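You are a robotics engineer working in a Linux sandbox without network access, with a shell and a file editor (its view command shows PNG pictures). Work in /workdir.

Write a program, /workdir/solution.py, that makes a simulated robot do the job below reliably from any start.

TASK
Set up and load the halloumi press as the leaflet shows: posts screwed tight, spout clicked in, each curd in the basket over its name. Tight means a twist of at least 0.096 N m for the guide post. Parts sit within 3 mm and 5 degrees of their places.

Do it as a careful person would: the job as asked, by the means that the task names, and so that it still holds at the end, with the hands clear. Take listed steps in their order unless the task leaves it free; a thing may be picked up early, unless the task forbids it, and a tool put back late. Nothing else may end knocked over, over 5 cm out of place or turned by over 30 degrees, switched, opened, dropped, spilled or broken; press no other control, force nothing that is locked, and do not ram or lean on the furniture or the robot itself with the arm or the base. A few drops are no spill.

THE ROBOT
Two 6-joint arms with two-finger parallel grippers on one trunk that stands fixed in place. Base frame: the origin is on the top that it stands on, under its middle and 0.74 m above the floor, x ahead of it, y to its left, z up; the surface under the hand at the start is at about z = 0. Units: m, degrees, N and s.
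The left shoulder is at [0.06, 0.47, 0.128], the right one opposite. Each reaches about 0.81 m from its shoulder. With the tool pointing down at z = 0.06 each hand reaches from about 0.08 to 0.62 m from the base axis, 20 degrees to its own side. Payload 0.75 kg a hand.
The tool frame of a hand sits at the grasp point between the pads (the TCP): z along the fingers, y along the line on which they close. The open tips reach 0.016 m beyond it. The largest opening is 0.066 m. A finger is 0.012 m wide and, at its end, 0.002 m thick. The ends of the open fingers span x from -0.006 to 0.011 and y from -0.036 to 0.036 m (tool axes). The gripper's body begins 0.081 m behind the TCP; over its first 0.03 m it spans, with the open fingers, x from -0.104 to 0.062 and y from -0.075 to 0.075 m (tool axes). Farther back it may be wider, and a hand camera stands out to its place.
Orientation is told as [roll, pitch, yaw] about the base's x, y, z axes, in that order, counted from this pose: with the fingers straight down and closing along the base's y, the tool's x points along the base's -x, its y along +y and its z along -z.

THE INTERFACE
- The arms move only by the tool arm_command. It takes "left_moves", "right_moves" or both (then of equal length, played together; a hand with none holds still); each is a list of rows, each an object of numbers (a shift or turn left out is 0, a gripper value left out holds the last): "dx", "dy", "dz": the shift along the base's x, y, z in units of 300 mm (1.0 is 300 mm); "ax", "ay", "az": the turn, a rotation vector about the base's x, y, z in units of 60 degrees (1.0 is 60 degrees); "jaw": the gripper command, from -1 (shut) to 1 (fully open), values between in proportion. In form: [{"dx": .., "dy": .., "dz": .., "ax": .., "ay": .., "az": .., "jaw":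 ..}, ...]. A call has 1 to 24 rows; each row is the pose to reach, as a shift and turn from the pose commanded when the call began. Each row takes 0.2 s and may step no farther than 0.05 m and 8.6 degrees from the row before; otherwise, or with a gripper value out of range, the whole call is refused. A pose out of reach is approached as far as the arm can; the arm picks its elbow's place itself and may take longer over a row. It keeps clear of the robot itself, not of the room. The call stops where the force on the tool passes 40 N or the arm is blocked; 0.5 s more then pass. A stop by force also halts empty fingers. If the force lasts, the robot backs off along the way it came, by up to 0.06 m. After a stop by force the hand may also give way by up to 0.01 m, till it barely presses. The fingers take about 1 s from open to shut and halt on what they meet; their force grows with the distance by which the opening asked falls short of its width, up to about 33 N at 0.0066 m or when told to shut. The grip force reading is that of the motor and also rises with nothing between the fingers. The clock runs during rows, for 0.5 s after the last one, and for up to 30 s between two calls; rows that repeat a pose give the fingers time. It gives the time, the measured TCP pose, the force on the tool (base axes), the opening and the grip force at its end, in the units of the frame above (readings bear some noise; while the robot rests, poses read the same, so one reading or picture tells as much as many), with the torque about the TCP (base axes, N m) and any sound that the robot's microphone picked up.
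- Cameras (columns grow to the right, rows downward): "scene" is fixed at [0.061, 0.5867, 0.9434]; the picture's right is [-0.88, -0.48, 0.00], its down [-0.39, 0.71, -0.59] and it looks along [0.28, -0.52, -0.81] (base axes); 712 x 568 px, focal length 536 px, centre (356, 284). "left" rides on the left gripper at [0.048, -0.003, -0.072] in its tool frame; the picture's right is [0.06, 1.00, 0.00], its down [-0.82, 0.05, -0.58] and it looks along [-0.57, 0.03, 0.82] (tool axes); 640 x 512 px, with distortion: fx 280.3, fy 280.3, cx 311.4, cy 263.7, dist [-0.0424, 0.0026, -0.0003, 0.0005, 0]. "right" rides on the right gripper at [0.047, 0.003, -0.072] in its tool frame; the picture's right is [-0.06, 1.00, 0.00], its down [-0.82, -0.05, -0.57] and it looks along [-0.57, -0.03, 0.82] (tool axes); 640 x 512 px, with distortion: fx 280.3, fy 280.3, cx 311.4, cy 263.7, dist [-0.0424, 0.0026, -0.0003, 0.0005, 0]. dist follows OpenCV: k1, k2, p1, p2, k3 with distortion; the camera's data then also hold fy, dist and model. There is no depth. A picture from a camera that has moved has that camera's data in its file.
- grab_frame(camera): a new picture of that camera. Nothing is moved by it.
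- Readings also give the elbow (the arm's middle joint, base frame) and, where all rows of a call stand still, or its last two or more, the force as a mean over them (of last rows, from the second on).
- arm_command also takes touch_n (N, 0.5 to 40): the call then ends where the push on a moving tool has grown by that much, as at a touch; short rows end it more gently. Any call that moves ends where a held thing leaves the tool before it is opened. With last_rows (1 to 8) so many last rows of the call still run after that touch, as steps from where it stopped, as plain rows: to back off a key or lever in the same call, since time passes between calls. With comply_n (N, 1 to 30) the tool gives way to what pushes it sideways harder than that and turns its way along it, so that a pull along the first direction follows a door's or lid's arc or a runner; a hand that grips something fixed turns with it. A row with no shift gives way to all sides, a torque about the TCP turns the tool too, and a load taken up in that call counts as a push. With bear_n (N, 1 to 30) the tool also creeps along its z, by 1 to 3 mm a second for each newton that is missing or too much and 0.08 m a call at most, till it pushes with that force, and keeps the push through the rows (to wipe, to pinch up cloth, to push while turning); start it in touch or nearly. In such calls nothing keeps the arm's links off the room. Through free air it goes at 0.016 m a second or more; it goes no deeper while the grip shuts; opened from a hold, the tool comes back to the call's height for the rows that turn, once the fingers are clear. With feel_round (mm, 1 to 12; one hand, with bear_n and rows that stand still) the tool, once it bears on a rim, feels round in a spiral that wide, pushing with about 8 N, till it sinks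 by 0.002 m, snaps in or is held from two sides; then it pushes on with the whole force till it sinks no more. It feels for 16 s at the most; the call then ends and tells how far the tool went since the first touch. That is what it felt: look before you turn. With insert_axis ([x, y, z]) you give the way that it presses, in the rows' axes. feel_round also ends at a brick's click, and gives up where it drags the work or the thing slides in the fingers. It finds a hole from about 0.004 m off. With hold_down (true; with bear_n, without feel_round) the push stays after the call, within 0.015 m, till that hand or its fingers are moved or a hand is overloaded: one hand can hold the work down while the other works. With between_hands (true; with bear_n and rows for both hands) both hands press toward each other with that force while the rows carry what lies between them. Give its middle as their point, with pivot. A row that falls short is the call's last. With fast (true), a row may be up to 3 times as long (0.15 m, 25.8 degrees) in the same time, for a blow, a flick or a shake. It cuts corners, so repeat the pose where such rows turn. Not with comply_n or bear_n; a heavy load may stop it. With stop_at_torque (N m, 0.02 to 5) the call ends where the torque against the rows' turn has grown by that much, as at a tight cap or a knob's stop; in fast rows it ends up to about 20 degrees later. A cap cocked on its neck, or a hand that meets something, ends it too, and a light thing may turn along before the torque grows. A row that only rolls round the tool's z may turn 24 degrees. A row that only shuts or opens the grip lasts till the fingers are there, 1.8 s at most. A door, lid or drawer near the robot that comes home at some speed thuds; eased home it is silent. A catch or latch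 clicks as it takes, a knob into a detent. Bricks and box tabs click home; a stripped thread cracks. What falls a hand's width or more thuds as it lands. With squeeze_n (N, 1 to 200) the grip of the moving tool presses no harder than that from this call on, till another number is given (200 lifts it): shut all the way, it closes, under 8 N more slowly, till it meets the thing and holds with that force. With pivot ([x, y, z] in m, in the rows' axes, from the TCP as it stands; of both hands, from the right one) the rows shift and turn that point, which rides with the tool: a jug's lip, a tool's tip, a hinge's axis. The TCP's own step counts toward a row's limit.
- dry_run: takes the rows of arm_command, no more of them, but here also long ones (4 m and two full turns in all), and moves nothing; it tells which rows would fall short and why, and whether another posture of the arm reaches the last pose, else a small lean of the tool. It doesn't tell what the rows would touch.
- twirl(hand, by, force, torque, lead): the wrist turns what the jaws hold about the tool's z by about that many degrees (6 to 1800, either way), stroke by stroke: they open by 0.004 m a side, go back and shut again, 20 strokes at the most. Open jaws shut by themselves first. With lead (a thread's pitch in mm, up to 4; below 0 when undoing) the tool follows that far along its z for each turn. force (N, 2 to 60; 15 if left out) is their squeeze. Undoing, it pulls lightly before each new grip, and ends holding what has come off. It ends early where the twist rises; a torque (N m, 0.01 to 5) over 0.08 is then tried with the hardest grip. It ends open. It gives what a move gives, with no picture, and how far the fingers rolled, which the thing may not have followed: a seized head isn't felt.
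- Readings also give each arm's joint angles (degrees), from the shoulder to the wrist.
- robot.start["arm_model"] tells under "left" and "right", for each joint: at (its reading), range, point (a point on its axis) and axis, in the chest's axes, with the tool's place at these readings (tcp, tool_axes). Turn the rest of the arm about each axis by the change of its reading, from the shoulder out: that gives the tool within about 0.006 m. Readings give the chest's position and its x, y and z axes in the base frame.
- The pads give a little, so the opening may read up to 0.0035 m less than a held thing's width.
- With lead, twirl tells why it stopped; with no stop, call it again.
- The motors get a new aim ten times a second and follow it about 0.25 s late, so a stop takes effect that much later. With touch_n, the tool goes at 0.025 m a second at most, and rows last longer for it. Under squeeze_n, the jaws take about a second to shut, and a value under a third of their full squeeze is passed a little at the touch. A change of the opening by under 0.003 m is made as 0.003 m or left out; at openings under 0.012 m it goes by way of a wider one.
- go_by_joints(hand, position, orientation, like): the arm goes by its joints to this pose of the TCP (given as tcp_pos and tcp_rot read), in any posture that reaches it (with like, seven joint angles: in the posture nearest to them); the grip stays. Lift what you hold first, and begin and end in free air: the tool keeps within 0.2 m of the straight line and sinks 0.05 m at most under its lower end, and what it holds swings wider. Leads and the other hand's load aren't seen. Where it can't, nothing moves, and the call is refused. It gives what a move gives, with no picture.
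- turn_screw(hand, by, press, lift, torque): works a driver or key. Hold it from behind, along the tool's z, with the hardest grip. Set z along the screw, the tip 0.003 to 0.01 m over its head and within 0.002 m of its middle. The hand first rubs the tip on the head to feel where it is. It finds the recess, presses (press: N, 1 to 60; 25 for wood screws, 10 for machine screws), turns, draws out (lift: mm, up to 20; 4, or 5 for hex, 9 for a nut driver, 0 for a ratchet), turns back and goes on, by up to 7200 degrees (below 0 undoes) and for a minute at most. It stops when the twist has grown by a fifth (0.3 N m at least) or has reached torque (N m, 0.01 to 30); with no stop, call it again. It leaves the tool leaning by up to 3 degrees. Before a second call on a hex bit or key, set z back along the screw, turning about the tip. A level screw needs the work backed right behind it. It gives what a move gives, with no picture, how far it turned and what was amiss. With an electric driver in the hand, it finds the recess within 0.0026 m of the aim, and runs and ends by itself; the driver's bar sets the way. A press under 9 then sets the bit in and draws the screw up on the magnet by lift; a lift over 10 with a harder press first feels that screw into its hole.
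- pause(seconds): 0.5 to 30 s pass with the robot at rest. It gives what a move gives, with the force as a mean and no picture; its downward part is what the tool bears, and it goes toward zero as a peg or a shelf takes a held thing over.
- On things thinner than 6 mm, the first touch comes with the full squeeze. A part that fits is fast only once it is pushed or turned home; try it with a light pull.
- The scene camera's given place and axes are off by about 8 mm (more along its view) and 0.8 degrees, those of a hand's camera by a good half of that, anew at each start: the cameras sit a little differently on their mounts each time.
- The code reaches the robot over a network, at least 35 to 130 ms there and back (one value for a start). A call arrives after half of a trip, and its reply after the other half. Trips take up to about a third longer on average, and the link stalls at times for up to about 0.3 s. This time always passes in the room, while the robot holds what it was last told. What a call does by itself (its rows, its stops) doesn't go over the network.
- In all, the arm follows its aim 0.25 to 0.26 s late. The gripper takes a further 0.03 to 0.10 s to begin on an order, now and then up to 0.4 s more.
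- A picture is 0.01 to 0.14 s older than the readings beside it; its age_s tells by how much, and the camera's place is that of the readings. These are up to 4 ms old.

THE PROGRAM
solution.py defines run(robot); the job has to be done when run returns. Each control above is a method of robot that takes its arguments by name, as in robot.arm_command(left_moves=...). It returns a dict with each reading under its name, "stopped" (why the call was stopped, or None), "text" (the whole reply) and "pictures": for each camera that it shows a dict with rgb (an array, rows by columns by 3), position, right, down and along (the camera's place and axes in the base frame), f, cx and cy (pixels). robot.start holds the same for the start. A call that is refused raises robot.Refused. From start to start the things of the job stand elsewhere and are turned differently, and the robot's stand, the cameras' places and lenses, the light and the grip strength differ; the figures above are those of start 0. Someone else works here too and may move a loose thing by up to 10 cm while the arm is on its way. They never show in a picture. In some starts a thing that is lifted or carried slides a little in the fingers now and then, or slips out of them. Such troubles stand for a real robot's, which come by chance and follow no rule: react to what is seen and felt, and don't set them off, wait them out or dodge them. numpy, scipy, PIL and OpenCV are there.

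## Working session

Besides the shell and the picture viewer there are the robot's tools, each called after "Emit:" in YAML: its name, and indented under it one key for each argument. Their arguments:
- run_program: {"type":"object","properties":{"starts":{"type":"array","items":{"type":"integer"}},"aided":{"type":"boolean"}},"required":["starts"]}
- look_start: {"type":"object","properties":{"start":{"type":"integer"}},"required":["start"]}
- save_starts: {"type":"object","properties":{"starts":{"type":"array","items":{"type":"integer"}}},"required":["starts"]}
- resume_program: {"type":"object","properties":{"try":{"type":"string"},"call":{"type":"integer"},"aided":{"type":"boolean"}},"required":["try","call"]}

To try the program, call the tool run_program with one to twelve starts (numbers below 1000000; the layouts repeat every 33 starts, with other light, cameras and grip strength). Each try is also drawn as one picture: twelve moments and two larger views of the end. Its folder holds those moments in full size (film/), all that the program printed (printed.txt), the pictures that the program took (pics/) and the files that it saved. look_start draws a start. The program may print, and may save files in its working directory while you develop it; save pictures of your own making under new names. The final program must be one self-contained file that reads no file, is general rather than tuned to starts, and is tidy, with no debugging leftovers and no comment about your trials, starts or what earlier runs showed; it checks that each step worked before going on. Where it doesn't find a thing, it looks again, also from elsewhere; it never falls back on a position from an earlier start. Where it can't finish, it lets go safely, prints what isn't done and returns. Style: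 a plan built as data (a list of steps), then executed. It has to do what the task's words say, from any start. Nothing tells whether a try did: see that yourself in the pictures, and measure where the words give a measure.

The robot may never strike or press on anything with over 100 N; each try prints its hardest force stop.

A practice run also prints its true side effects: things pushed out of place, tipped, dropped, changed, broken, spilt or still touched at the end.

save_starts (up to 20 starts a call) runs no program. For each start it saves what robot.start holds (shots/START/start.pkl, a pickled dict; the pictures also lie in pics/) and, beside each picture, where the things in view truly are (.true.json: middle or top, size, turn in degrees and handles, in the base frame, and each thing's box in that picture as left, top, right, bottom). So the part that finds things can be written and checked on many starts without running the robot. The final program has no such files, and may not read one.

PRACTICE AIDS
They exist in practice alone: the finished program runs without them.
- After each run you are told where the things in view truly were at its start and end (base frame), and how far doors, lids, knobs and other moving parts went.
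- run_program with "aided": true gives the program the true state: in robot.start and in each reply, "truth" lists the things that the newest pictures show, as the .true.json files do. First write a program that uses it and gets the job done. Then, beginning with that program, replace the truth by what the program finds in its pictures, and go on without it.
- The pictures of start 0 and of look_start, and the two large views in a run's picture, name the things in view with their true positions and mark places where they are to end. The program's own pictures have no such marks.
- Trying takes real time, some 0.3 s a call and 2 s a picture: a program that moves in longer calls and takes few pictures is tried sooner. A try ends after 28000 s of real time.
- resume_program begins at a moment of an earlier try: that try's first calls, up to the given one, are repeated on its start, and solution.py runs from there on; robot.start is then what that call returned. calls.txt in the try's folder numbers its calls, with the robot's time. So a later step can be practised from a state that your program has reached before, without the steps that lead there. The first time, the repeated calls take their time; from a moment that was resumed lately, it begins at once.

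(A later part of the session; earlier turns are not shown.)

```bash
cd /workdir && cat src/e_calibration.py src/f_finding.py
```

```text
# ---------------------------------------------------------------- calibration
# Joint offsets and camera mounts, by bundle adjustment of features that several pictures share.

ARM_DOUBT = np.r_[[2 * DEG] * 6, [8 * MM] * 3, [0.5 * DEG] * 3]
PICTURE_DOUBT = np.repeat([0.2 * MM, 0.03 * DEG], 3)
TABLE_DOUBT = 3 * MM


def features_of(view):
    sift = cv2.SIFT_create(1500, contrastThreshold=0.015, enable_precise_upscale=True)
    marks, looks = sift.detectAndCompute(cv2.cvtColor(view.rgb, cv2.COLOR_RGB2GRAY), view.clear_mask())
    if len(marks) < 2:
        return np.zeros((2, 2)), np.zeros((2, 128), np.float32)
    return view.undistort([mark.pt for mark in marks]), np.sqrt(looks / looks.sum(1, keepdims=True))


def matches_between(first, second):
    distance = np.sqrt(2 - 2 * (first[1] @ second[1].T).clip(0, 1))
    nearest, ranked = distance.argmin(1), np.partition(distance, 1, axis=1)
    mutual = distance.argmin(0)[nearest] == np.arange(len(nearest))
    kept = np.flatnonzero(mutual & (ranked[:, 0] < 0.8 * ranked[:, 1]))
    if len(kept) >= 15:
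        agree = cv2.findEssentialMat(first[0][kept], second[0][nearest[kept]], np.eye(3), cv2.USAC_MAGSAC, 0.999, 0.003)[1]
        if agree is not None and agree.sum() >= 15:
            return np.c_[kept, nearest[kept]][agree[:, 0] > 0]
    return np.zeros((0, 2), int)


def feature_tracks(views):
    """For each sighting of a shared feature: the picture, the feature, and its ray in the camera's axes."""
    features = [features_of(view) for view in views]
    first = np.cumsum([0] + [len(rays) for rays, _ in features])
    stances = np.array([np.r_[view.eye + 0.2 * view.pose[:3, 2], 0.1 * view.pose[:3, 2]] for view in views])
    pairs = {tuple(sorted((i, j))) for i, stance in enumerate(stances) for j in norm(stances - stance).argsort()[1:15]}
    links = np.vstack([matches_between(features[i], features[j]) + first[[i, j]] for i, j in sorted(pairs)])
    graph = sparse.coo_matrix((np.ones(len(links)), links.T), shape=(first[-1],) * 2)
    track = sparse.csgraph.connected_components(graph, directed=False)[1]
    picture = np.repeat(np.arange(len(views)), np.diff(first))
    sightings = np.bincount(track)
    pictures = np.bincount(np.unique(np.c_[track, picture], axis=0)[:, 0])
    kept = ((sightings >= 2) & (sightings == pictures))[track]
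    rays = np.vstack([rays for rays, _ in features])
    return picture[kept], np.unique(track[kept], return_inverse=True)[1], rays[kept]


def sums_by(index, values):
    sums = np.zeros((index.max() + 1, *values.shape[1:]))
    np.add.at(sums, index, values)
    return sums


def triangulate(cameras, track, rays):
    ways = unit(np.einsum("nij,nj->ni", cameras[:, :3, :3], np.c_[rays, np.ones(len(rays))]))
    across = np.eye(3) - ways[:, :, None] * ways[:, None]
    return np.linalg.solve(sums_by(track, across) + 1e-9 * np.eye(3), sums_by(track, across @ cameras[:, :3, 3:]))[..., 0]


def calibrate(arms, views):
    """Sets each arm's offsets and mount, with the table at z = 0. Gives the median error in pixels."""
    for arm in arms:
        seen = [twist_between(arm.told_mount, mount) for mount in arm.mounts_seen]
        arm.told_mount = nudged(arm.told_mount, np.median(seen, 0))
    for view in views:
        view.locate()
    picture, track, rays = feature_tracks(views)
    doubt = np.r_[np.tile(ARM_DOUBT, len(arms)), np.tile(PICTURE_DOUBT, len(views)), TABLE_DOUBT]
    errors, size = np.zeros(len(doubt)), 6 * len(views)
    for k, arm in enumerate(arms):
        errors[12 * k:12 * k + 12] = np.r_[arm.offsets, twist_between(arm.told_mount, arm.mount)]
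    for round_, scale in enumerate([30, 20, 10, 10, 5, 5, 3, 2, 1, 1, 0.6, 0.5, 0.5, 0.5, 0.5, 0.5]):
        cameras, chain = [], np.c_[np.zeros((size, 12 * len(arms))), np.eye(size), np.arange(size) % 6 == 2]
        for i, view in enumerate(views):
            at = 12 * arms.index(view.arm)
            tool, points, axes = forward(view.arm.told_shoulder + errors[-1] * UP, view.reading + errors[at:at + 6])
            camera = tool @ nudged(view.arm.told_mount, errors[at + 6:at + 12])
            cameras.append(nudged(camera, errors[12 * len(arms) + 6 * i:][:6]))
            chain[6 * i:6 * i + 6, at:at + 12] = np.c_[np.c_[np.cross(axes, camera[:3, 3] - points), axes].T,
                                                       np.kron(np.eye(2), tool[:3, :3])]
        cameras = np.array(cameras)[picture]
        if round_ in (0, 2, 4, 6):
            marks = triangulate(cameras, track, rays)
        reach = marks[track] - cameras[:, :3, 3]
        local = np.einsum("nji,nj->ni", cameras[:, :3, :3], reach)
        depth = local[:, 2:].clip(0.02)
        miss = (local[:, :2] / depth - rays) * views[0].focal
        weight = ((0.04 < depth) & (depth < 1.5)) / np.hypot(1, norm(miss)[:, None] / scale) / max(0.6 * scale, 0.3)
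        by_mark = np.concatenate([np.broadcast_to(np.eye(2), (len(rays), 2, 2)), -(local[:, :2] / depth)[..., None]], 2)
        by_mark = by_mark @ cameras[:, :3, :3].transpose(0, 2, 1) * (weight * views[0].focal / depth)[..., None]
        slopes = np.concatenate([-by_mark, np.cross(by_mark, reach[:, None]), by_mark], 2)
        columns = np.c_[6 * picture[:, None] + np.arange(6), size + 3 * track[:, None] + np.arange(3)]
        jacobian = sparse.csr_matrix((slopes.ravel(), np.repeat(columns, 2, 0).ravel(), np.arange(2 * len(rays) + 1) * 9))
        hessian, gradient = (jacobian.T @ jacobian).tocsr(), jacobian.T @ (miss * weight).ravel()
        blocks = sums_by(track, by_mark.transpose(0, 2, 1) @ by_mark) + 100 * np.eye(3)
        if round_ >= 10:
            height = marks[:, 2]
            sure = (np.linalg.inv(blocks)[:, 2, 2] < (2 * MM) ** 2) & (np.abs(height) < (8 if round_ < 13 else 3) * MM)
            pull = sure / (MM ** 2 + height ** 2)
            blocks[:, 2, 2] += pull
            gradient[size + 2::3] += pull * height
        loose = sparse.bsr_matrix((np.linalg.inv(blocks), np.arange(len(marks)), np.arange(len(marks) + 1))).tocsr()
        coupling = hessian[:size, size:]
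        reduced = (hessian[:size, :size] - coupling @ loose @ coupling.T).toarray()
        step = -np.linalg.solve(chain.T @ reduced @ chain + np.diag(doubt ** -2),
                                chain.T @ (gradient[:size] - coupling @ (loose @ gradient[size:])) + errors / doubt ** 2)
        errors += step
        marks -= (loose @ (gradient[size:] + coupling.T @ (chain @ step))).reshape(-1, 3)
    for k, arm in enumerate(arms):
        arm.offsets, arm.mount = errors[12 * k:12 * k + 6], nudged(arm.told_mount, errors[12 * k + 6:12 * k + 12])
        arm.shoulder = arm.told_shoulder + errors[-1] * UP
    for view in views:
        view.locate()
    return float(np.median(norm(miss)))


# -------------------------------------------------------------------- finding

@dataclass
class Looks:
    """How a kind of thing rests on the table and shows from above."""
    count: int
    rest: np.ndarray
    levels: tuple
    yaws: np.ndarray
    play: dict
    tints: list


def yaws_of(step, span=360):
    return np.arange(0, span, step) * DEG


def resting(kind, pitch, roll=0):
    """The pose in which the kind rests on the table when it is tipped over by so many degrees."""
    T = pose(rotation=about_y(pitch * DEG) @ about_x(roll * DEG))
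    return shifted(T, -apply(T, np.vstack(SHAPES[kind].lofts))[:, 2].min() * UP)


TIPPINGS = {"post": [(93.9,)], "cup": [(85.8,), (180,)], "spout": [(-90,), (175,), (0, 90), (0, -90)],
            "basket": [(83.5,), (180,)], "curd": [(85,), (180,)], "follower": [(123.7,), (180,)],
            "beam": [(90,)], "weight": [(90,)]}
RESTS = {kind: [pose(), *[resting(kind, *angles) for angles in tippings]] for kind, tippings in TIPPINGS.items()}
CURD_TINTS = {"plain": (0.5, -0.23, -0.31), "mint": (0.45, -0.29, -0.08), "chilli": (0.35, 0.03, -0.02)}
LOOKS = {
    "board": Looks(1, pose(), (88, 10), yaws_of(3), dict(x=8, y=8, yaw=3), [(0.17, 0, 0.08)]),
    "leaflet": Looks(1, pose(), (4,), np.arange(-30, 31, 3) * DEG, dict(x=8, y=30, yaw=3), [(0.5, -0.23, -0.31)]),
    "slate": Looks(1, pose(), (4,), yaws_of(3, 180), dict(x=8, y=6, yaw=3), [(-0.25, -0.25, -0.38)]),
    "beam": Looks(1, pose(), (15,), yaws_of(3, 180), dict(x=5, y=8, yaw=2), [(-0.2, 0.04, -0.14)]),
    "curd": Looks(4, pose(), (45,), yaws_of(360), dict(x=5, y=5), list(CURD_TINTS.values())),
    "cup": Looks(1, pose(), (45,), yaws_of(360), dict(x=5, y=5), [(-0.1, -0.2, -0.3)]),
    "weight": Looks(2, pose(), (32,), yaws_of(360), dict(x=5, y=5), [(-0.55, -0.18, -0.29)]),
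    "basket": Looks(4, pose(), (32,), yaws_of(360), dict(x=5, y=5), [(-0.3, -0.09, 0.1)]),
    "follower": Looks(4, pose(), (10, 32), yaws_of(360), dict(x=5, y=5), [(0.22, -0.05, 0.05)]),
    "post": Looks(2, RESTS["post"][1], (15,), yaws_of(6), dict(x=8, y=5, z=1, pitch=1, yaw=5), [(0.0, 0.02, 0.18)]),
    "spout": Looks(1, pose(), (10,), yaws_of(10), dict(x=5, y=5, yaw=8),
                   [(-0.5, 0.36, 0.2), (-0.2, 0.25, 0.1), (0.3, 0.15, 0.0), (0.45, -0.15, -0.2)]),
}
UNEVEN = dict(z=4, roll=14, pitch=14)
TINT_SPREAD = np.array([0.3, 0.08, 0.1], np.float32)
CELL = 2.5 * MM
SCENERY = ("board", "leaflet", "slate")
LEAST_MERIT = {"leaflet": 0.2, "slate": 0.3, "board": 0.3, "spout": 0.65}
TABLE_TOP = np.array([[-0.05, -0.72], [0.84, 0.72]])


def likeness(tint, kinds):
    """From 0 to 1: how like one of these tints, and how unlike the table's, each tint is."""
    own, table = [np.min([(((tint - np.float32(kind)) / TINT_SPREAD) ** 2).sum(-1) for kind in group], 0)
                  for group in (kinds, [(-0.15, 0, 0), (0.1, 0, 0)])]
    return (table + 0.2) / (table + 0.6) / (1 + own / 4) ** 2


def learn_table_tint(arm, views):
    grid = np.stack(np.meshgrid(np.arange(0.1, 0.7, 0.02), np.arange(-0.6, 0.6, 0.02), [0.0]), -1)[:, :, 0]
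    tints = []
    for view in views:
        pixels, shown = view.shows(grid)
        tints.append(view.tint(pixels)[shown & (norm(grid - view.eye) < 0.5)])
    arm.table_tint = arm.table_tint + np.median(np.vstack(tints), 0)


class TopView:
    """The pictures laid over each other on level planes, in which only edges at that height coincide."""

    def __init__(self, views, area, screens=()):
        self.views, self.corner, self.screens, self.levels = views, area[0], screens, {}
        self.grid = np.stack(np.meshgrid(*[np.arange(*ends, CELL) for ends in area.T]), -1)

    def shadow(self, view, height):
        """Where the screens hide the plane at this height."""
        mask = np.zeros(self.grid.shape[:2], np.uint8)
        for screen in self.screens:
            for loft in screen.shape.lofts:
                corners = apply(screen.pose, loft) - view.eye
                depth = view.eye[2] - height
                if corners[:, 2].max() > -depth:
                    cast = view.eye[:2] + corners[:, :2] * depth / (-corners[:, 2:]).clip(0.02, depth)
                    cv2.fillConvexPoly(mask, cv2.convexHull(((cast - self.corner) / CELL).astype(np.int32)), 1)
        return mask > 0

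    def level(self, millimetres):
        """The mean tint, and the mean edge strength as a vector of twice the edge's angle."""
        if millimetres not in self.levels:
            points = np.dstack([self.grid, np.full(self.grid.shape[:2], millimetres * MM)]).astype(np.float32)
            sums = np.zeros((*points.shape[:2], 6), np.float32)
            for view in self.views:
                pixels, shown = view.shows(points)
                rays = (view.eye - points).astype(np.float32)
                weight = (shown & ~self.shadow(view, millimetres * MM)) * (rays[..., 2] / (rays ** 2).sum(2) ** 1.5) ** 2
                colour = view.sample(pixels)
                dx, dy = [cv2.Sobel(colour, -1, *axis, scale=0.125) / (colour[..., :1] + 30) for axis in ((1, 0), (0, 1))]
                edge = np.dstack([(dx * dx - dy * dy).sum(2), 2 * (dx * dy).sum(2)])
                edge /= norm(edge)[..., None] + 0.03 ** 2
                sums += np.dstack([view.tint(pixels), edge, np.ones_like(weight)]) * weight[..., None]
            means = sums[..., :5] / (sums[..., 5:] + 1)
            self.levels[millimetres] = means[..., :3], cv2.GaussianBlur(means[..., 3:], (0, 0), 0.8)
        return self.levels[millimetres]

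    def candidates(self, kind, count, looks, floor=0):
        """The poses at which the kind's outline and tint match best, on a floor so many millimetres high."""
        shape, rest = SHAPES[kind], looks.rest
        facing = shape.normals @ rest[2, :3] > 0.05
        shown = (facing[:, 0] != facing[:, 1]) | (shape.crease & facing.any(1))
        points, tangents = apply(rest, shape.points[shown]), shape.tangents[shown] @ rest[:3, :3].T
        gaps = np.abs(points[:, 2:] - np.array(looks.levels) * MM)
        shown = (gaps.min(1) < 9 * MM) & (np.abs(tangents[:, 2]) < 0.7)
        points, tangents, level = points[shown], tangents[shown], gaps.argmin(1)[shown]
        skin = apply(rest, shape.skin)
        skin = skin[np.abs(skin[:, 2] - looks.levels[0] * MM) < 25 * MM]
        middle = skin.mean(0) * [1, 1, 0]
        half = int(norm((np.vstack([points, skin]) - middle)[:, :2]).max() / CELL) + 2

        def correlate(image, places, weights, yaw):
            kernel = np.zeros((2 * half + 1, 2 * half + 1), np.float32)
            cells = np.rint((places - middle) @ about_z(yaw).T / CELL).astype(int) + half
            np.add.at(kernel, (cells[:, 1], cells[:, 0]), weights)
            return cv2.filter2D(image, -1, kernel, borderType=cv2.BORDER_CONSTANT)

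        tint = likeness(self.level(floor + looks.levels[0])[0], looks.tints)
        best, best_yaw = np.zeros((2, *tint.shape))
        for yaw in looks.yaws:
            angles = 2 * (np.arctan2(tangents[:, 1], tangents[:, 0]) + yaw) + np.pi
            edges = sum(correlate(self.level(floor + height)[1][..., i], points[level == k], wave(angles[level == k]), yaw)
                        for k, height in enumerate(looks.levels) for i, wave in enumerate((np.cos, np.sin)))
            score = edges / len(points) * (0.2 + correlate(tint, skin, 1 / len(skin), yaw))
            best, best_yaw = np.maximum(best, score), np.where(score > best, yaw, best_yaw)
        poses = []
        for _ in range(count):
            cell = np.unravel_index(best.argmax(), best.shape)
            for flip in (0, np.pi)[:1 + (len(looks.yaws) > 1 and shape.radius < 0.1)]:
                poses.append(pose((*self.grid[cell], floor * MM), about_z(best_yaw[cell] + flip)) @ shifted(rest, -middle))
            best[norm(self.grid - self.grid[cell]) < 0.02] = 0
        return poses


def nearest_views(views, point, count):
    shown = [view for view in views if view.shows(point[None, None])[1].all()]
    return sorted(shown, key=lambda view: norm(view.eye - point))[:count]


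def tints_of(thing, views, others=()):
    """Tints of the thing's skin where the pictures show it."""
    skin = apply(thing.pose, thing.shape.skin[::1 + len(thing.shape.skin) // 400])
    tints = [np.zeros((0, 3))]
    for view in views:
        pixels, shown = view.shows(skin[None])
        shown &= ~view.hidden(skin, [(body.shape, body.pose) for body in (thing, *others)])
        tints.append(view.tint(pixels)[shown])
    return np.vstack(tints)


def merit_of(thing, found, views, others):
    """How well a fitted thing matches the pictures, by the share of its edges that was found and by its tint."""
    tints = tints_of(thing, views, others)
    return found * (0.7 + likeness(tints, LOOKS[thing.kind].tints).mean()) if len(tints) else 0.0


def flavour_of(curd, views, others):
    _, red, yellow = tints_of(curd, nearest_views(views, curd.centre, 4), others).T
    if len(red) == 0:
        return curd.flavour
    return "mint" if np.percentile(yellow - red, 80) > 0.16 else "chilli" if np.percentile(red, 80) > 0.03 else "plain"


def name_patch(board, y):
    """A grid of points over the name under the ring at y."""
    across, up = np.meshgrid(np.sign(y) * NAME_Y[abs(y)] + np.arange(-21, 21, 0.5), np.arange(66, 79, 0.5))
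    return apply(board.pose, np.dstack([np.full(up.shape, FRONT), across, up]) * MM)


def redness_of_ink(patch, view):
    """How much redder the letters in the patch are than the wood round them."""
    tints = view.tint(view.project(patch)).reshape(-1, 3)
    dark, light = np.array_split(tints[tints[:, 0].argsort()], 4)[::3]
    ink = dark.mean(0) - light.mean(0)
    return ink[1] / max(-ink[0], 0.2)


def share_on_slate(kind, T, others):
    """How much of the thing's underside lies over the slate."""
    skin = apply(T, SHAPES[kind].skin)
    underside = skin[skin[:, 2] < skin[:, 2].min() + 8 * MM]
    return max([np.mean((np.abs(apply(inverse(slate.pose), underside)) < slate.shape.skin.max(0) + 2 * MM)[:, :2].all(1))
                for slate in others if slate.kind == "slate"], default=0.0)


def fit_near(kind, T, views, play, others):
    """The thing fitted to the pictures within the play round this pose, and how well it matches them."""
    shape = SHAPES[kind]
    views = nearest_views(views, apply(T, shape.centre), 8 if shape.radius > 0.1 else 4)
    spread = spread_of(**play, axes=about_z(heading(T @ inverse(LOOKS[kind].rest))), pivot=T[:3, :3] @ shape.centre)
    T = search(shape, T, views, spread, others)
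    T, found = refine(shape, T, views, T, spread / 2, others)
    thing = Thing(kind, T)
    return thing, merit_of(thing, found, views, others)


def overlaps(thing, other):
    """Whether the two would take up much the same place, as seen from above."""
    if "slate" in (thing.kind, other.kind) or norm(thing.centre - other.centre) > thing.shape.radius + other.shape.radius:
        return False
    small, large = sorted((thing, other), key=lambda body: body.shape.radius)
    gaps = cKDTree(apply(large.pose, large.shape.skin)[:, :2]).query(apply(small.pose, small.shape.skin)[:, :2])[0]
    return np.mean(gaps < 3 * MM) > 0.4


def find_things(views, wanted, known):
    """Looks for the wanted numbers of each kind among the known things. Gives those that it is sure of."""
    screens = [thing for thing in known if thing.kind in SCENERY]
    top, fits, found = TopView(views, TABLE_TOP, screens), [], []
    for kind, count in wanted.items():
        for T in top.candidates(kind, count + 4, LOOKS[kind]):
            share = share_on_slate(kind, T, screens)
            play = LOOKS[kind].play | (UNEVEN if 0 < share < 0.65 else {})
            fits.append(fit_near(kind, shifted(T, SLATE_TOP * MM * min(1, 2 * share) * UP), views, play, screens))
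    for thing, merit in sorted(fits, key=lambda fit: -fit[1]):
        taken = sum(other.kind == thing.kind for other in found) == wanted[thing.kind]
        if merit > LEAST_MERIT.get(thing.kind, 0.45) and not taken and not any(overlaps(thing, other) for other in known + found):
            found.append(thing)
    for curd in (thing for thing in found if thing.kind == "curd"):
        curd.flavour = flavour_of(curd, views, [other for other in known + found if other is not curd])
    return found



def looks_at_rest(kind, rest):
    """How the kind shows from above when it rests like this."""
    if np.allclose(rest, LOOKS[kind].rest):
        return LOOKS[kind]
    top, turns = int(apply(rest, SHAPES[kind].skin)[:, 2].max() / MM), Thing(kind, rest).turns
    return replace(LOOKS[kind], rest=rest, levels=range(top - 3, 0, -12), yaws=yaws_of(6 if turns else 360),
                   play=dict(x=6, y=6, yaw=5 * turns))


def find_stray(thing, views, known, middle):
    """Fits of a thing that was moved or fell: at its last pose, and in any rest on the table or the board round the middle."""
    kind, screens = thing.kind, [other for other in known if other.kind in SCENERY]
    board = next(other for other in screens if other.kind == "board")
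    top = TopView(views, (middle[:2] + [[-0.2], [0.2]]).clip(*TABLE_TOP), screens)
    fits = [fit_near(kind, thing.pose, views, dict(x=6, y=6, yaw=4 * thing.turns) | UNEVEN, known)]
    for rest, floor in itertools.product(RESTS[kind], (0, DECK)):
        looks = looks_at_rest(kind, rest)
        for T in top.candidates(kind, 3, looks, floor):
            on_board = (np.abs(apply(inverse(board.pose), Thing(kind, T).centre))[:2] < DECK_HALF).all()
            if on_board == (floor > 0):
                fit = fit_near(kind, shifted(T, 2 * MM * UP), views, looks.play | UNEVEN, known)
                fits += [fit] * (not any(overlaps(fit[0], other) for other in known if other is not board))
    return fits
```

```bash
cd /workdir && cat src/g_planning.py
```

```text
# ------------------------------------------------------------------- planning

FROM_ABOVE, ALL_ROUND = range(-32, 57, 8), range(-180, 180, 6)


@dataclass
class Hold:
    """A point of a thing that the pads close on, so far from the fingertips, with the tool headed and tilted in
    one of these ways. The fingers come to it open by the gap beyond its width. A hold that sways about the
    thing's x is for moving it aside, and only one that goes all round serves a thing that is tipped over."""
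    point: tuple
    width: float
    depth: float
    yaws: tuple = (0,)
    cost: float = 0.0
    gap: float = 22.0
    sway: float = 0.0
    tilts: range = FROM_ABOVE


@dataclass
class Handling:
    """Squeeze and weight are in newtons. The gates are the heights over its place, in millimetres, at which
    the thing has to be well aimed, and it may come to rest by the slack above its place. It comes down at a slant
    along its own x, and looks alike in so many turns. Where its place doesn't guide it, the hand has to centre it.
    From the height of its plunge it goes down in one stroke, since small steps would shake what it rides on."""
    holds: list
    squeeze: float
    weight: float
    gates: tuple
    slack: float = 2.5
    slant: float = 0.0
    symmetry: int = 24
    guided: bool = True
    plunge: float = 0.0


ANY_YAW = tuple(range(0, 360, 15))
FULL_SQUEEZE = 200
HANDLING = {
    "post": Handling([Hold((0, 0, 45), 18, 7, tilts=ALL_ROUND), Hold((0, 0, 75), 18, 7, cost=0.5, tilts=ALL_ROUND),
                      *[Hold((0, 0, z), 18, 5, cost=3, gap=12, tilts=ALL_ROUND) for z in (32, 65, 100)]],
                     FULL_SQUEEZE, 1.0, (14,), 8, symmetry=48),
    "cup": Handling([Hold((0, 0, 41), 50, 12)], 10, 0.6, (10,)),
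    "spout": Handling([Hold((12, 0, 13), 23.6, 5, (0, 180)),
                       *[Hold((12, 0, 13), 23.6, 5, (0, 180), 3, 11, sway) for sway in (0, -10, 10, -20, 20)]],
                      FULL_SQUEEZE, 0.2, (24.5, 9.5), 4.3, 0.11, 1),
    "basket": Handling([Hold((0, 0, 32), 56, 12)], 12, 0.2, (9,), guided=False),
    "curd": Handling([Hold((0, 0, 42), 48, 7)], 4, 0.7, (38,), guided=False),
    "follower": Handling([Hold((0, 0, 23), 17.5, 9)], 20, 0.15, (5,), guided=False),
    "beam": Handling([*[Hold((0, y, 12), 36, 7, (90, 270), abs(y) / 30) for y in (-40, -20, 0, 20, 40)],
                      *[Hold((0, y, 38), 12, 14, ANY_YAW, 3) for y in (-PEG_Y, PEG_Y)]],
                     FULL_SQUEEZE, 1.2, (53,), 4.5, symmetry=2),
    "weight": Handling([Hold((0, 0, 22), 50, 12)], FULL_SQUEEZE, 4.0, (44,), 3, plunge=33),
}
RIGHTING_HOLDS = {
    "post": [],
    "cup": [Hold((0, 0, 22), 49.5, 10)],
    "spout": [Hold((14, 0, 8), 23.6, 4, (0, 180)), *[Hold((16, y, 8), 16, 4, (0, 180), sway=90) for y in (-10, 10)]],
    "basket": [Hold((0, 0, 18), 54, 10)],
    "curd": [Hold((0, 0, 23), 46, 10)],
    "follower": [Hold((0, 0, 24), 17.5, 5, gap=38), Hold((0, 0, 4), 47, 8)],
    "beam": [Hold((0, y, 32), 12, 10, (0, 180)) for y in (-PEG_Y, PEG_Y)],
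    "weight": [Hold((0, 0, 15), 50, 10)],
}
FINGERTIP = np.array([2.5, 0, 16.5]) * MM
LIFT, HOVER, STANDOFF, CRUISING_HEIGHT = 25 * MM, 10 * MM, 58 * MM, 62 * MM
EASY_LOW = np.array([-100, -70, 62, -70, 40, -135]) * DEG
EASY_HIGH = np.array([100, 55, 150, 70, 105, 135]) * DEG
MARGINS = (2, 5, 10, 18, 30)
FINGER_CROWDING = np.array([np.inf, 5, 1, 0.3, 0.1, 0])
BODY_CROWDING = np.array([np.inf, np.inf, 4, 1.2, 0.3, 0])
FOREARM = np.array([(0, 0, -45), (35, 0, -25), (-35, 0, -25), (0, 35, -25), (0, -35, -25)]) * MM
NO_CARGO = np.zeros((0, 3))
PARKED = (-15, 0.25, 0.3, 0, 0, 0)
WAYS_OUT = np.array([(0, 0, 40), (30, 0, 15), (-30, 0, 15), (0, 30, 15), (0, -30, 15)]) * MM
RISES = np.outer([90, 150, 230], UP) * MM
COST_OF_A_LEG = 4
STROKE_STEP, STROKE_OPENING, STROKE_PINCH = 5, 38 * MM, np.array([0, 0, 7]) * MM


def stance(arm, inward, radius, height, tilt, sway, roll):
    """Joint angles of a pose that is given round the arm's own base, alike for both arms."""
    side = SIDE[arm.hand]
    outward = about_z(-side * inward * DEG)
    axes = outward @ about_x(side * sway * DEG) @ tool_axes(0, tilt * DEG) @ about_z(side * roll * DEG)
    return backward(arm.shoulder, pose(arm.shoulder * [1, 1, 0] + outward @ [radius, 0, height], axes))


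def strain(q):
    """0 for an easy posture, more toward the joints' limits, and endless beyond them."""
    share = np.maximum((EASY_LOW - q) / (EASY_LOW - JOINT_LOW), (q - EASY_HIGH) / (JOINT_HIGH - EASY_HIGH)).clip(0)
    return np.where(share < 1, 3 * share ** 2, np.inf).sum(-1)


def standoff(T):
    return shifted(T, STANDOFF * unit(UP - T[..., :3, 2]))


def hand_points(opening):
    """The skin of the fingers and that of the rest of the gripper, in the tool's axes."""
    fingers = np.vstack([shape.skin + [0, side * opening / 2, 0] for side, shape in FINGERS.items()])
    blade = fingers[:, 2] > -40 * MM
    return fingers[blade], np.vstack([fingers[~blade][::3], GRIPPER_BODY.skin])


class Relief:
    """Height maps of all that stands on the table, each widened by one of the margins."""
    CORNER, SIZE = np.array([-0.15, -1.0]), np.array([1050, 2000])

    def __init__(self, things):
        skin = np.vstack([FIXTURES.skin, *[apply(thing.pose, thing.shape.skin) for thing in things]])
        heights = np.zeros(self.SIZE, np.int16)
        np.maximum.at(heights.reshape(-1), self.cells(skin), np.rint(skin[:, 2] / MM).astype(np.int16))
        heights[int((TABLE_TOP[1, 0] - self.CORNER[0]) / MM):] = 2000
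        self.layers = []
        for margin, step in zip(MARGINS, np.diff([0, *MARGINS])):
            heights = cv2.dilate(heights, cv2.getStructuringElement(cv2.MORPH_ELLIPSE, (2 * step + 1,) * 2))
            self.layers.append(heights.reshape(-1) + margin // 2)

    def cells(self, points):
        x, y = [((points[..., i] - self.CORNER[i]) / MM).astype(int).clip(0, self.SIZE[i] - 1) for i in (0, 1)]
        return x * self.SIZE[1] + y

    def room(self, points):
        """How many of the margins each set of points keeps."""
        cells, heights = self.cells(points), points[..., 2] / MM
        row, column = np.nonzero(heights < self.layers[-1][cells])
        kept = sum(heights[row, column] >= layer[cells[row, column]] for layer in self.layers)
        room = np.full(len(points), len(MARGINS))
        np.minimum.at(room, row, kept)
        return room

    def crowding(self, arm, q, opening, cargo=NO_CARGO):
        """The cost of how near each posture brings the arm and its cargo to anything."""
        T, joints, _ = forward(arm.shoulder, q)
        fingers, body = hand_points(opening)
        forearm = np.linspace(joints[:, 2], joints[:, 4], 12, axis=1)[:, :, None] + FOREARM
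        body = np.concatenate([apply(T, body), forearm.reshape(len(q), -1, 3)], 1)
        return FINGER_CROWDING[self.room(apply(T, np.vstack([fingers, cargo])))] + BODY_CROWDING[self.room(body)]

    def add_crowding(self, costs, arm, q, opening):
        """Adds to the costs that are finite the crowding of their postures, and their nearness to shunned ones."""
        for shunned in arm.shunned:
            costs += 8 * (1 - np.abs(q - shunned).max(1) / (15 * DEG)).clip(0)
        finite = np.flatnonzero(np.isfinite(costs))
        for batch in np.split(finite, range(100, len(finite), 100)) if len(finite) else ():
            costs[batch] += self.crowding(arm, q[batch], opening)


@dataclass
class Grasp:
    """The tool's pose in the thing's frame, and the point of the tool at which the pads touch."""
    tool: np.ndarray
    pinch: np.ndarray
    opening: float
    hold: Hold


@functools.cache
def grasps_of(kind, tipped):
    """For each of the kind's holds, the grasps in which only the pads touch it."""
    skin, groups = cKDTree(SHAPES[kind].skin), []

    def gaps(tool, opening):
        return np.array([skin.query(apply(tool, part), distance_upper_bound=0.01)[0].min() for part in hand_points(opening)])

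    for hold in HANDLING[kind].holds + [replace(hold, tilts=ALL_ROUND) for hold in RIGHTING_HOLDS[kind] if tipped]:
        pinch, opening, grasps = FINGERTIP - hold.depth * MM * UP, min((hold.width + hold.gap) * MM, WIDEST), []
        for yaw, tilt in itertools.product(hold.yaws, hold.tilts):
            tool = pose(np.array(hold.point) * MM, about_x(hold.sway * DEG) @ tool_axes(yaw * DEG, tilt * DEG)) @ pose(-pinch)
            if all((gaps(tool, width) > [2 * MM, 7 * MM]).all() for width in (opening, min(opening, (hold.width + 22) * MM))):
                grasps.append(Grasp(tool, pinch, opening, hold))
        groups.append(grasps)
    return [grasps for grasps in groups if grasps]


def grasp_costs(arm, kind, groups, T, relief, rise):
    """For each of these grasps of a thing at T: its cost, and the turn about the thing's own axis that it is best made with."""
    count, costs = HANDLING[kind].symmetry, []
    spins = pose(rotation=about_z(np.arange(count) * 2 * np.pi / count))
    for grasps in groups:
        hold = grasps[0].hold
        tools = (T @ spins @ np.array([grasp.tool for grasp in grasps])[:, None]).reshape(-1, 4, 4)
        q = backward(arm.shoulder, np.stack([tools, shifted(tools, rise * UP), standoff(tools)]))
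        cost = strain(q).max(0) + (lean(-tools) / (40 * DEG)) ** 2 + (tools[:, 2, 1] / 0.25) ** 2 + hold.cost / 2
        cost[(np.ptp(q, axis=0).max(1) > 60 * DEG) | (cost > 15) | (Thing(kind, T).tipped and hold.tilts != ALL_ROUND)] = np.inf
        relief.add_crowding(cost, arm, q[0], grasps[0].opening)
        costs.append(cost.reshape(len(grasps), count))
    costs = np.vstack(costs)
    return costs.min(1), spins[costs.argmin(1)]


@dataclass
class Leg:
    """One carry: the arm takes the thing with this grasp and sets it down at the target."""
    arm: Arm
    grasp: Grasp
    target: np.ndarray
    final: bool
    cost: float


def free_spots(thing, relief, most=36):
    """Poses at which the thing may be set down on the way, with the most room round it. An upright one stays so."""
    kind = thing.kind
    rests = [pose(rotation=about_z(yaw)) @ rest for rest in (RESTS[kind] if thing.tipped else [pose()])
             for yaw in yaws_of(45 if Thing(kind, rest).turns else 360)]
    rests = [shifted(rest, -apply(rest, SHAPES[kind].centre) * [1, 1, 0]) for rest in rests]
    grid = np.stack(np.meshgrid(np.arange(0.06, 0.7, 0.015), np.arange(-0.5, 0.5, 0.015), [0.0]), -1).reshape(-1, 3)
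    awkward = np.abs(grid[:, 1]) + 0.5 * np.abs(grid[:, 0] - 0.2)
    spots = []
    for rest in rests:
        outline = apply(rest, SHAPES[kind].skin[::1 + len(SHAPES[kind].skin) // 200]) * [1, 1, 0]
        cost = BODY_CROWDING[relief.room(grid[:, None] + outline + 15 * MM * UP)] + 4 * awkward
        cost[relief.room(grid[:, None] + outline + 4 * MM * UP) < 2] = np.inf
        for _ in range(max(most // len(rests), 8)):
            if np.isfinite(cost.min()):
                spots.append(shifted(rest, grid[cost.argmin()]))
                cost[norm(grid - grid[cost.argmin()]) < 0.06] = np.inf
    return spots


def first_leg(arms, thing, goal, relief, spots=()):
    """The first carry of the cheapest way to the goal, straight or over some of the spots."""
    kind, poses, groups = thing.kind, [goal, thing.pose, *spots], grasps_of(thing.kind, thing.tipped)
    grasps = [(arm, grasp) for arm in arms for group in groups for grasp in group]
    rises = [HANDLING[kind].gates[0] * MM + HOVER] + [LIFT] * (len(poses) - 1)
    costs, spins = zip(*[map(np.concatenate, zip(*[grasp_costs(arm, kind, groups, T, relief, rise) for arm in arms]))
                         for T, rise in zip(poses, rises)])
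    costs = np.array(costs)
    costs[0, [grasp.hold.sway != 0 for _, grasp in grasps]] = np.inf
    legs = np.array([(cost + costs).min(1) for cost in costs])
    total, towards = sparse.csgraph.dijkstra(legs + COST_OF_A_LEG, indices=0, return_predecessors=True)
    if not np.isfinite(total[1]):
        return Leg(None, None, None, False, np.inf)
    stop = towards[1]
    best = (costs[1] + costs[stop]).argmin()
    arm, grasp = grasps[best]
    return Leg(arm, replace(grasp, tool=spins[1][best] @ grasp.tool),
               poses[stop] @ spins[stop][best] @ inverse(spins[1][best]), stop == 0, total[1])


def ways_down(leg, kind, spots, relief):
    """Carries that take a thing, held as on this leg, to one of the spots; the cheapest first."""
    legs = []
    for spot in spots:
        (cost,), (spin,) = grasp_costs(leg.arm, kind, [[leg.grasp]], spot, relief, LIFT)
        legs += [replace(leg, target=spot @ spin, final=False, cost=cost)] * bool(np.isfinite(cost))
    return sorted(legs, key=lambda way: way.cost)


def best_stroke(arms, axis, relief):
    """The arm, the tool's poses round the upright post and their pinch, for the best clockwise stroke."""
    options, steps = [], len(yaws_of(STROKE_STEP))
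    spins = pose(rotation=about_z(-yaws_of(STROKE_STEP)))
    for arm, height, tilt in itertools.product(arms, (60, 85, 105), range(-60, 61, 10)):
        stroke = spins @ pose(height * MM * UP, tool_axes(0, tilt * DEG)) @ pose(-STROKE_PINCH)
        q = backward(arm.shoulder, axis @ stroke)
        cost = strain(q) + (tilt / 50) ** 2 + abs(height - 85) / 100
        cost += 0.2 * strain(backward(arm.shoulder, standoff(axis @ stroke)))
        cost[np.abs(q - np.roll(q, 1, 0)).max(1) > 3 * STROKE_STEP * DEG] = np.inf
        relief.add_crowding(cost, arm, q, STROKE_OPENING)
        for sweep in (40, 60, 80, 100, 120, 160, 200, 240):
            windows = (np.arange(steps)[:, None] + np.arange(sweep // STROKE_STEP + 1)) % steps
            worst = cost[windows].max(1)
            options.append((worst.min() + 400 / sweep, arm, stroke[windows[worst.argmin()]]))
    cost, arm, stroke = min(options, key=lambda option: option[0])
    if not np.isfinite(cost):
        raise Trouble("no hand can turn the post")
    return arm, stroke


def route(arm, goal, relief):
    """Stretches of joint angles that lead from the arm's posture to the goal, clear of everything."""
    ends, parked, cargo = np.array([arm.q, goal]), stance(arm, *PARKED), arm.cargo_skin
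    tools = arm.tool_at(ends)
    raised = np.array([*[shifted(tools, shift) for shift in (*WAYS_OUT, *RISES)], standoff(tools)])
    stops = [*backward(arm.shoulder, raised, np.minimum(ends[:, 2], 45 * DEG)), [np.r_[q[0], parked[1:5], q[5]] for q in ends]]
    stops = np.vstack([ends, np.vstack(stops).clip(JOINT_LOW, JOINT_HIGH)])
    lengths = np.abs((stops[:, None] - stops) * [1, 1, 1, 0.5, 0.5, 0.3]).max(2)
    costs, paths = lengths + 0.15, {}
    ways_out = [{0, 2 + 2 * i} for i in range(len(WAYS_OUT))]
    while True:
        total, towards = sparse.csgraph.dijkstra(costs, indices=1, return_predecessors=True)
        if not np.isfinite(total[0]):
            raise Trouble(f"the {arm.hand} arm has no clear way")
        chain = [0]
        while chain[-1] != 1:
            chain.append(towards[chain[-1]])
        links = list(zip(chain, chain[1:]))
        if all(link in paths for link in links):
            return [paths[link] for link in links]
        for a, b in set(links) - set(paths):
            paths[a, b] = np.linspace(stops[a], stops[b], 4 + int(lengths[a, b] / (1.2 * DEG)))
            paths[b, a] = paths[a, b][::-1]
            tools = arm.tool_at(paths[a, b])
            low = apply(tools[1:], np.vstack([FINGERTIP, cargo]))[..., 2].min(1) < CRUISING_HEIGHT
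            crowding = relief.crowding(arm, paths[a, b][1:-1], arm.opening, cargo)
            crowding = crowding.clip(0, 30 if {a, b} in ways_out else np.inf)
            costs[a, b] = costs[b, a] = costs[a, b] + 20 * norm(np.diff(tools[:, :2, 3], axis=0)) @ low + crowding.sum()


def viewpoints(arms, points, relief, count, distance, facing=UP):
    """Arms and postures from which the points are seen, from that side and in several directions."""
    rng, middle, options = np.random.default_rng(0), points.mean(0), []
    for arm in arms if count else ():
        yaw, tilt, roll, down, aside, reach = rng.uniform([-180, 0, -180, 2, -25, 0.8], [180, 70, 180, 20, 25, 1.4], (4000, 6)).T
        axes = tool_axes(yaw * DEG, tilt * DEG) @ about_z(roll * DEG)
        sight = axes @ about_y(-down * DEG) @ about_x(aside * DEG) @ UP
        eyes = middle - sight * distance * reach[:, None]
        q = backward(arm.shoulder, pose(eyes - axes @ arm.mount[:3, 3], axes))
        cost = strain(q) + 2 * reach + 0.5 / (-sight @ facing).clip(1e-3) ** 2 + (aside / 30) ** 2
        best = cost.argsort()[:300]
        q, sight, eyes, cost = q[best], sight[best], eyes[best], cost[best]
        rays = points + (eyes[:, None] - points) * np.linspace(0.08, 1, 40)[:, None, None, None]
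        cost += 10 * (rays[..., 2] / MM < relief.layers[0][relief.cells(rays)]).any(0).mean(1)
        relief.add_crowding(cost, arm, q, WIDEST)
        options += zip(cost, [arm] * len(q), q, sight)
    chosen = []
    for _ in range(count):
        def cost_of(option):
            return option[0] + sum(4 * max(0, 1 - norm(option[3] - other[3]) / 0.6) for other in chosen)
        chosen.append(min(options, key=cost_of))
    return sorted([(arm, q) for cost, arm, q, _ in chosen if np.isfinite(cost)], key=lambda option: option[0].hand)
```

```bash
cd /workdir && sed -n 1,290p src/h_workshop.py
```

```text
# -------------------------------------------------------------------- looking

SURVEY = [(-15, 0.26, 0.28, -8, 0, 25), (-15, 0.40, 0.26, 8, -20, -20), (0, 0.47, 0.24, 10, 0, 0),
          (20, 0.46, 0.25, 8, 18, 25), (17, 0.37, 0.27, 0, 0, -60), (17, 0.24, 0.32, 0, 22, 0),
          (45, 0.25, 0.28, -12, 0, -25), (49, 0.38, 0.29, 12, -22, 15), (45, 0.52, 0.28, 24, 0, -15),
          (70, 0.47, 0.26, 10, 15, 0), (75, 0.38, 0.25, -5, 0, 60), (85, 0.27, 0.29, -5, -18, 0)]
PATCHES = np.array([(x, y, 0.03) for x in (0.15, 0.4, 0.65) for y in (-0.5, -0.25, 0, 0.25, 0.5)])
PATCH = np.array([(x, y, 0) for x in (-0.1, 0, 0.1) for y in (-0.1, 0, 0.1)])
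NEARBY = dict(x=5, y=5, z=3, yaw=4)
ASKEW = dict(x=4, y=4, z=4, roll=5, pitch=5, yaw=2)
PERCHED = dict(x=7, y=7, z=7, roll=12, pitch=12, yaw=4)
FIT_DOUBT = dict(x=1.5, y=1.5, z=1.5, roll=0.5, pitch=0.5, yaw=1.5)


class Table:
    """The two arms, and what their cameras have shown of the things on the table."""

    def __init__(self, robot):
        self.arms, self.things, self.names = [Arm(robot, hand) for hand in HANDS], [], {}

    def all_of(self, kind):
        return [thing for thing in self.things if thing.kind == kind]

    def others(self, thing):
        return [other for other in self.things if other is not thing and not other.lost]

    def relief(self, without=None):
        return Relief([thing for thing in self.things if thing is not without])

    @property
    def board(self):
        return self.all_of("board")[0]

    def go(self, arm, goal):
        for path in route(arm, goal, self.relief(arm.cargo)):
            arm.follow(path)

    def park(self, arm):
        if np.abs(arm.q - stance(arm, *PARKED)).max() > 8 * DEG:
            self.go(arm, stance(arm, *PARKED))

    def travel(self, arm, goal):
        """Parks the other arm and takes this one to these joint angles."""
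        self.park(self.arms[arm is self.arms[0]])
        self.go(arm, goal)

    def look_at(self, points, count, distance, facing=UP):
        """Pictures of the points from up to so many sides."""
        views = []
        for arm, q in viewpoints(self.arms, points, self.relief(), count, distance, facing):
            with contextlib.suppress(Trouble):
                self.travel(arm, q)
                if arm.jaw < WIDEST:
                    arm.grip(WIDEST)
                views.append(arm.look())
        if not views:
            raise Trouble("no hand can get a look")
        return views

    def look_over(self, swing):
        """Pictures of the whole table from above, taken with the waists swung so many degrees inward."""
        views = []
        for arm in self.arms:
            arm.follow(np.linspace(arm.q, stance(arm, *PARKED)))
        for arm in self.arms:
            for inward, *place in SURVEY:
                arm.follow(np.linspace(arm.q, stance(arm, inward + swing, *place)))
                views.append(arm.look())
            arm.follow(np.linspace(arm.q, stance(arm, *PARKED)))
        return views

    def survey(self):
        """Calibrates the arms by pictures of the table and finds all the things."""
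        views = []
        for swing in (0, -9):
            views += self.look_over(swing)
            if calibrate(self.arms, views) < 0.6:
                for arm in self.arms:
                    learn_table_tint(arm, [view for view in views if view.arm is arm])
                self.things = find_things(views, dict.fromkeys(SCENERY, 1), [])
                if self.all_of("board") and self.all_of("leaflet"):
                    break
        else:
            raise Defeat("the board and the leaflet can't be made out")
        self.things += find_things(views, {kind: LOOKS[kind].count for kind in HANDLING}, self.things)
        for kind in HANDLING:
            for _ in range(LOOKS[kind].count - len(self.all_of(kind))):
                self.things.append(Thing(kind, self.board.pose, lost=True))
                self.find_again(self.things[-1])

    def read_name_pair(self, pair, count):
        """Reads two names on the board's front by the colour of their letters."""
        patches = {y: name_patch(self.board, y) for y in pair}
        points = np.vstack([patch[::12, ::20].reshape(-1, 3) for patch in patches.values()])
        front, bodies = -self.board.pose[:3, 0], [(thing.shape, thing.pose) for thing in self.others(None)]
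        views = self.look_at(points, count, 0.16, front)
        for y, patch in patches.items():
            inks = [redness_of_ink(patch, view) for view in views if view.shows(patch)[1].all()
                    and view.hidden(patch[::6, ::6].reshape(-1, 3) + front * MM, bodies).mean() < 0.15]
            if inks:
                self.names[y] = "chilli" if np.mean(inks) > 0.25 else "mint" if np.mean(inks) < -0.2 else "plain"

    def read_names(self):
        """Reads the names, and looks again at them and at the curds till the two agree."""
        curds = self.all_of("curd")
        for count in (1, 3, 5):
            for pair in (RING_Y[:2], RING_Y[2:]):
                self.read_name_pair(pair, count)
            for curd in curds if count > 1 else ():
                curd.flavour = flavour_of(curd, self.look_at(curd.marks, count - 1, 0.16), self.others(curd))
            if sorted(self.names.values()) == sorted(curd.flavour for curd in curds):
                return
        raise Defeat("the names don't match the curds that are seen")

    def find_again(self, thing):
        """Looks for a lost thing round its last place and then, till it is seen clearly, all over the table."""
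        found, merit = None, 0.5
        for middle in [thing.centre, *PATCHES[norm(PATCHES - thing.centre).argsort()]]:
            with contextlib.suppress(Trouble):
                views = self.look_at(middle + PATCH, 4, 0.24)
                for fit in find_stray(thing, views, self.others(thing), middle):
                    found, merit = max((found, merit), fit, key=lambda option: option[1])
            if merit > 0.7:
                break
        if not found:
            raise Defeat(f"a {thing.kind} isn't found")
        thing.placed &= bool(norm(found.centre - thing.centre) < 15 * MM)
        thing.pose, thing.lost = found.pose, False

    def refit(self, thing, views, plays, least=0.5):
        """Fits the thing anew within those plays, if it then has at least that merit. Tells whether it has."""
        others = self.others(thing)
        frame = dict(axes=about_z(heading(thing.pose)), pivot=thing.pose[:3, :3] @ thing.shape.centre)
        doubt, *plays = [spread_of(**play | dict(yaw=play["yaw"] * thing.turns), **frame)
                         for play in ({name: FIT_DOUBT[name] for name in plays[0]}, *plays)]
        T, found = best_fit(thing.shape, thing.pose, views, doubt, plays, others)
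        if merit_of(Thing(thing.kind, T), found, views, others) < least:
            return False
        thing.pose = T
        return True

    def board_shift(self, views, without=None, **play):
        """How far from its known pose these pictures show the board, with the parts on it."""
        board, play = self.board, play or dict(x=5, y=5, z=3)
        parts = [board] + [thing for thing in self.others(without) if thing.placed]
        pivot = np.mean([view.tool[:3, 3] for view in views], 0) - board.pose[:3, 3]
        T, found = best_fit(Assembly(parts), board.pose, views, spread_of(1.5, 1.5, 1.5, 0.1, 0.1, 0.3, pivot=pivot),
                            [spread_of(**play, pivot=pivot)], [thing for thing in self.others(None) if thing not in parts])
        if found < 0.45:
            raise Trouble("the board isn't where it was")
        return T @ inverse(board.pose)

    def move_board(self, shift):
        """Moves the board's pose, and those of the parts on it, by as much of the shift as lies along the table."""
        before, moved = self.board.pose, shift @ self.board.pose
        self.board.pose = pose(moved[:3, 3] * [1, 1, 0], about_z(heading(moved)))
        for thing in self.things:
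            if thing.placed:
                thing.pose = self.board.pose @ inverse(before) @ thing.pose

    def locate_board(self):
        """Looks at the board from end to end, for it may have been pushed; in need, from farther off."""
        views = []
        for y in (STUD_Y, -STUD_Y):
            points = np.array([(x, y * share, DECK + 5) for x in (FRONT, -FRONT) for share in (0, 0.5, 1.1)]) * MM
            views += self.look_at(apply(self.board.pose, points), 1, 0.2)
        try:
            self.move_board(self.board_shift(views, x=20, y=20, yaw=6))
        except Trouble:
            views += self.look_at(self.board.centre + PATCH, 4, 0.3)
            for found in find_things(views, {"board": 1}, []):
                self.move_board(found.pose @ inverse(self.board.pose))
        self.move_board(self.board_shift(views, x=3, y=3, z=2, yaw=1))


# ------------------------------------------------------------------- handling

SLIDES = [dict(x=4, z=4, pitch=10), dict(x=5, y=2, z=5, roll=5, pitch=10, yaw=5), dict(x=14, z=14, pitch=30)]
DODGES = np.array([(0, 0, 0), (0, 0, 0), (0, 1, 0), (0, -1, 0), (1.5, 0, 0), (-1.5, 0, 0)]) * MM
TIGHT = 0.096
MOST_TURNING = 9 * 360
HARDEST_PRESS = 50


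class Hands(Table):
    """What the hands do with the things.

    While fingers are round a thing, busy holds their arm and the opening that frees it.
    While a thing is off its support, carried holds its leg and a copy of it as it stood.
    """

    def __init__(self, robot):
        super().__init__(robot)
        self.busy, self.carried = None, None

    def fit_in_hand(self, leg, view):
        """Finds how the held thing lies in the fingers, where it may have slid."""
        arm, thing = leg.arm, leg.arm.cargo
        frame = dict(axes=arm.tool[:3, :3], pivot=apply(arm.tool, leg.grasp.pinch) - thing.pose[:3, 3])
        T, found = best_fit(thing.shape, thing.pose, [view], spread_of(1, 0.5, 1, 0.3, 0.4, 0.3, **frame),
                            [spread_of(**slide, **frame) for slide in SLIDES], self.others(thing))
        if found > 0.55:
            thing.pose = T
            arm.hold(thing)
        if not arm.holding or (leg.final and found <= 0.55):
            arm.balk(f"the {thing.kind} isn't seen in its fingers")

    def sight(self, arm, thing):
        """Checks from where the hand is that the thing is still there, and corrects its pose."""
        thing.lost = not self.refit(thing, [arm.look()], [NEARBY], 0.35 if thing.placed else 0.5)
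        if thing.lost:
            raise Trouble(f"the {thing.kind} isn't where it was")
        return thing.pose

    def approach(self, arm, T, opening):
        self.travel(arm, backward(arm.shoulder, standoff(T)))
        arm.grip(opening, squeeze_n=FULL_SQUEEZE)

    def close_on(self, arm, thing, width):
        arm.grip(0, squeeze_n=HANDLING[thing.kind].squeeze)
        thing.lost = not -3.5 * MM < arm.opening - width < 2 * MM
        if thing.lost:
            raise Trouble(f"the fingers didn't close on the {thing.kind}")

    def take(self, thing, leg):
        arm, grasp, handling = leg.arm, leg.grasp, HANDLING[thing.kind]
        self.approach(arm, thing.pose @ grasp.tool, grasp.opening)
        T = self.sight(arm, thing) @ grasp.tool
        near = nudged(T, 0.42 * twist_between(T, standoff(T)))
        self.busy = arm, grasp.opening
        arm.glide(near, 0.5)
        arm.settle(near, grasp.pinch)
        T = self.sight(arm, thing) @ grasp.tool
        arm.glide(shifted(T, 1.5 * MM * UP), 0.25)
        arm.settle(T, grasp.pinch, MM)
        self.close_on(arm, thing, grasp.hold.width * MM)
        self.carried = leg, replace(thing)
        arm.hold(thing)
        arm.held[1, 3] -= apply(arm.held @ grasp.tool, grasp.pinch)[1]
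        rise = handling.gates[0] * MM + HOVER if thing.placed else LIFT
        arm.load, arm.clicked, thing.placed = handling.weight, False, False
        arm.glide(shifted(arm.tool, rise * UP), 0.3)
        self.fit_in_hand(leg, arm.look())

    def lower(self, arm, seat, way, foot, end, arc):
        """Lowers the tool in small, well centred steps till it is so far above the seat, or is held up. Gives its height."""
        handling = HANDLING[arm.cargo.kind]
        height = aim = -arm.miss(seat, foot)[2]
        while height > end + 0.7 * MM:
            if aim > end and height < handling.plunge * MM:
                aim = end - MM
                arm.glide(shifted(seat, aim * way), 0.15, free=False)
            else:
                aim = max(aim - 4 * MM, end) if aim > end else aim - 2 * MM
                for _ in range(3 if aim > end else 1):
                    arm.inch(shifted(seat, aim * way), foot, arc, free=False)
                    if norm(arm.miss(shifted(seat, aim * way), foot)[:2]) < 0.9 * MM:
                        break
            before, height = height, -arm.miss(seat, foot)[2]
            lag = 4.5 + 0.6 * handling.weight * (height > handling.slack * MM) + 3.5 * (before - height > 0.8 * MM)
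            if height - aim > lag * MM:
                break
        return height

    def aim(self, leg):
        """Looks at the held thing and the board at once. Gives the target as this arm has to take it."""
        view = leg.arm.look()
        self.fit_in_hand(leg, view)
        return self.board_shift([view]) @ leg.target if leg.final else leg.target

    def descend(self, leg, target, gates, way):
        """Takes the held thing down through the gates to the target. Tells whether it got there."""
        arm, handling = leg.arm, HANDLING[leg.arm.cargo.kind]
        seat, foot, arc = target @ inverse(arm.held), arm.held[:3, 3], min(1.2 * DEG, 1.2 * MM / arm.cargo.shape.radius)
        for gate, end in zip(gates, [*gates[1:], 0]):
            arm.settle(shifted(seat, gate * way), foot, (0.6 if leg.final else 2) * MM, arc)
            height = self.lower(arm, seat, way, foot, end, arc)
            if height > end + (handling.slack if leg.final else 12) * MM:
                arm.glide(shifted(seat, (gates[0] + HOVER) * way), 0.25)
                return False
        if leg.final and not handling.guided:
            arm.settle(shifted(seat, (max(height, 0) + 0.5 * MM) * way), foot, 0.7 * MM, arc)
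            for depth in (1 * MM, 2.5 * MM):
                if arm.miss(seat, foot)[2] < 0:
                    arm.inch(shifted(seat, -depth * way), foot, arc, free=False)
        return True

    def bring(self, leg):
```

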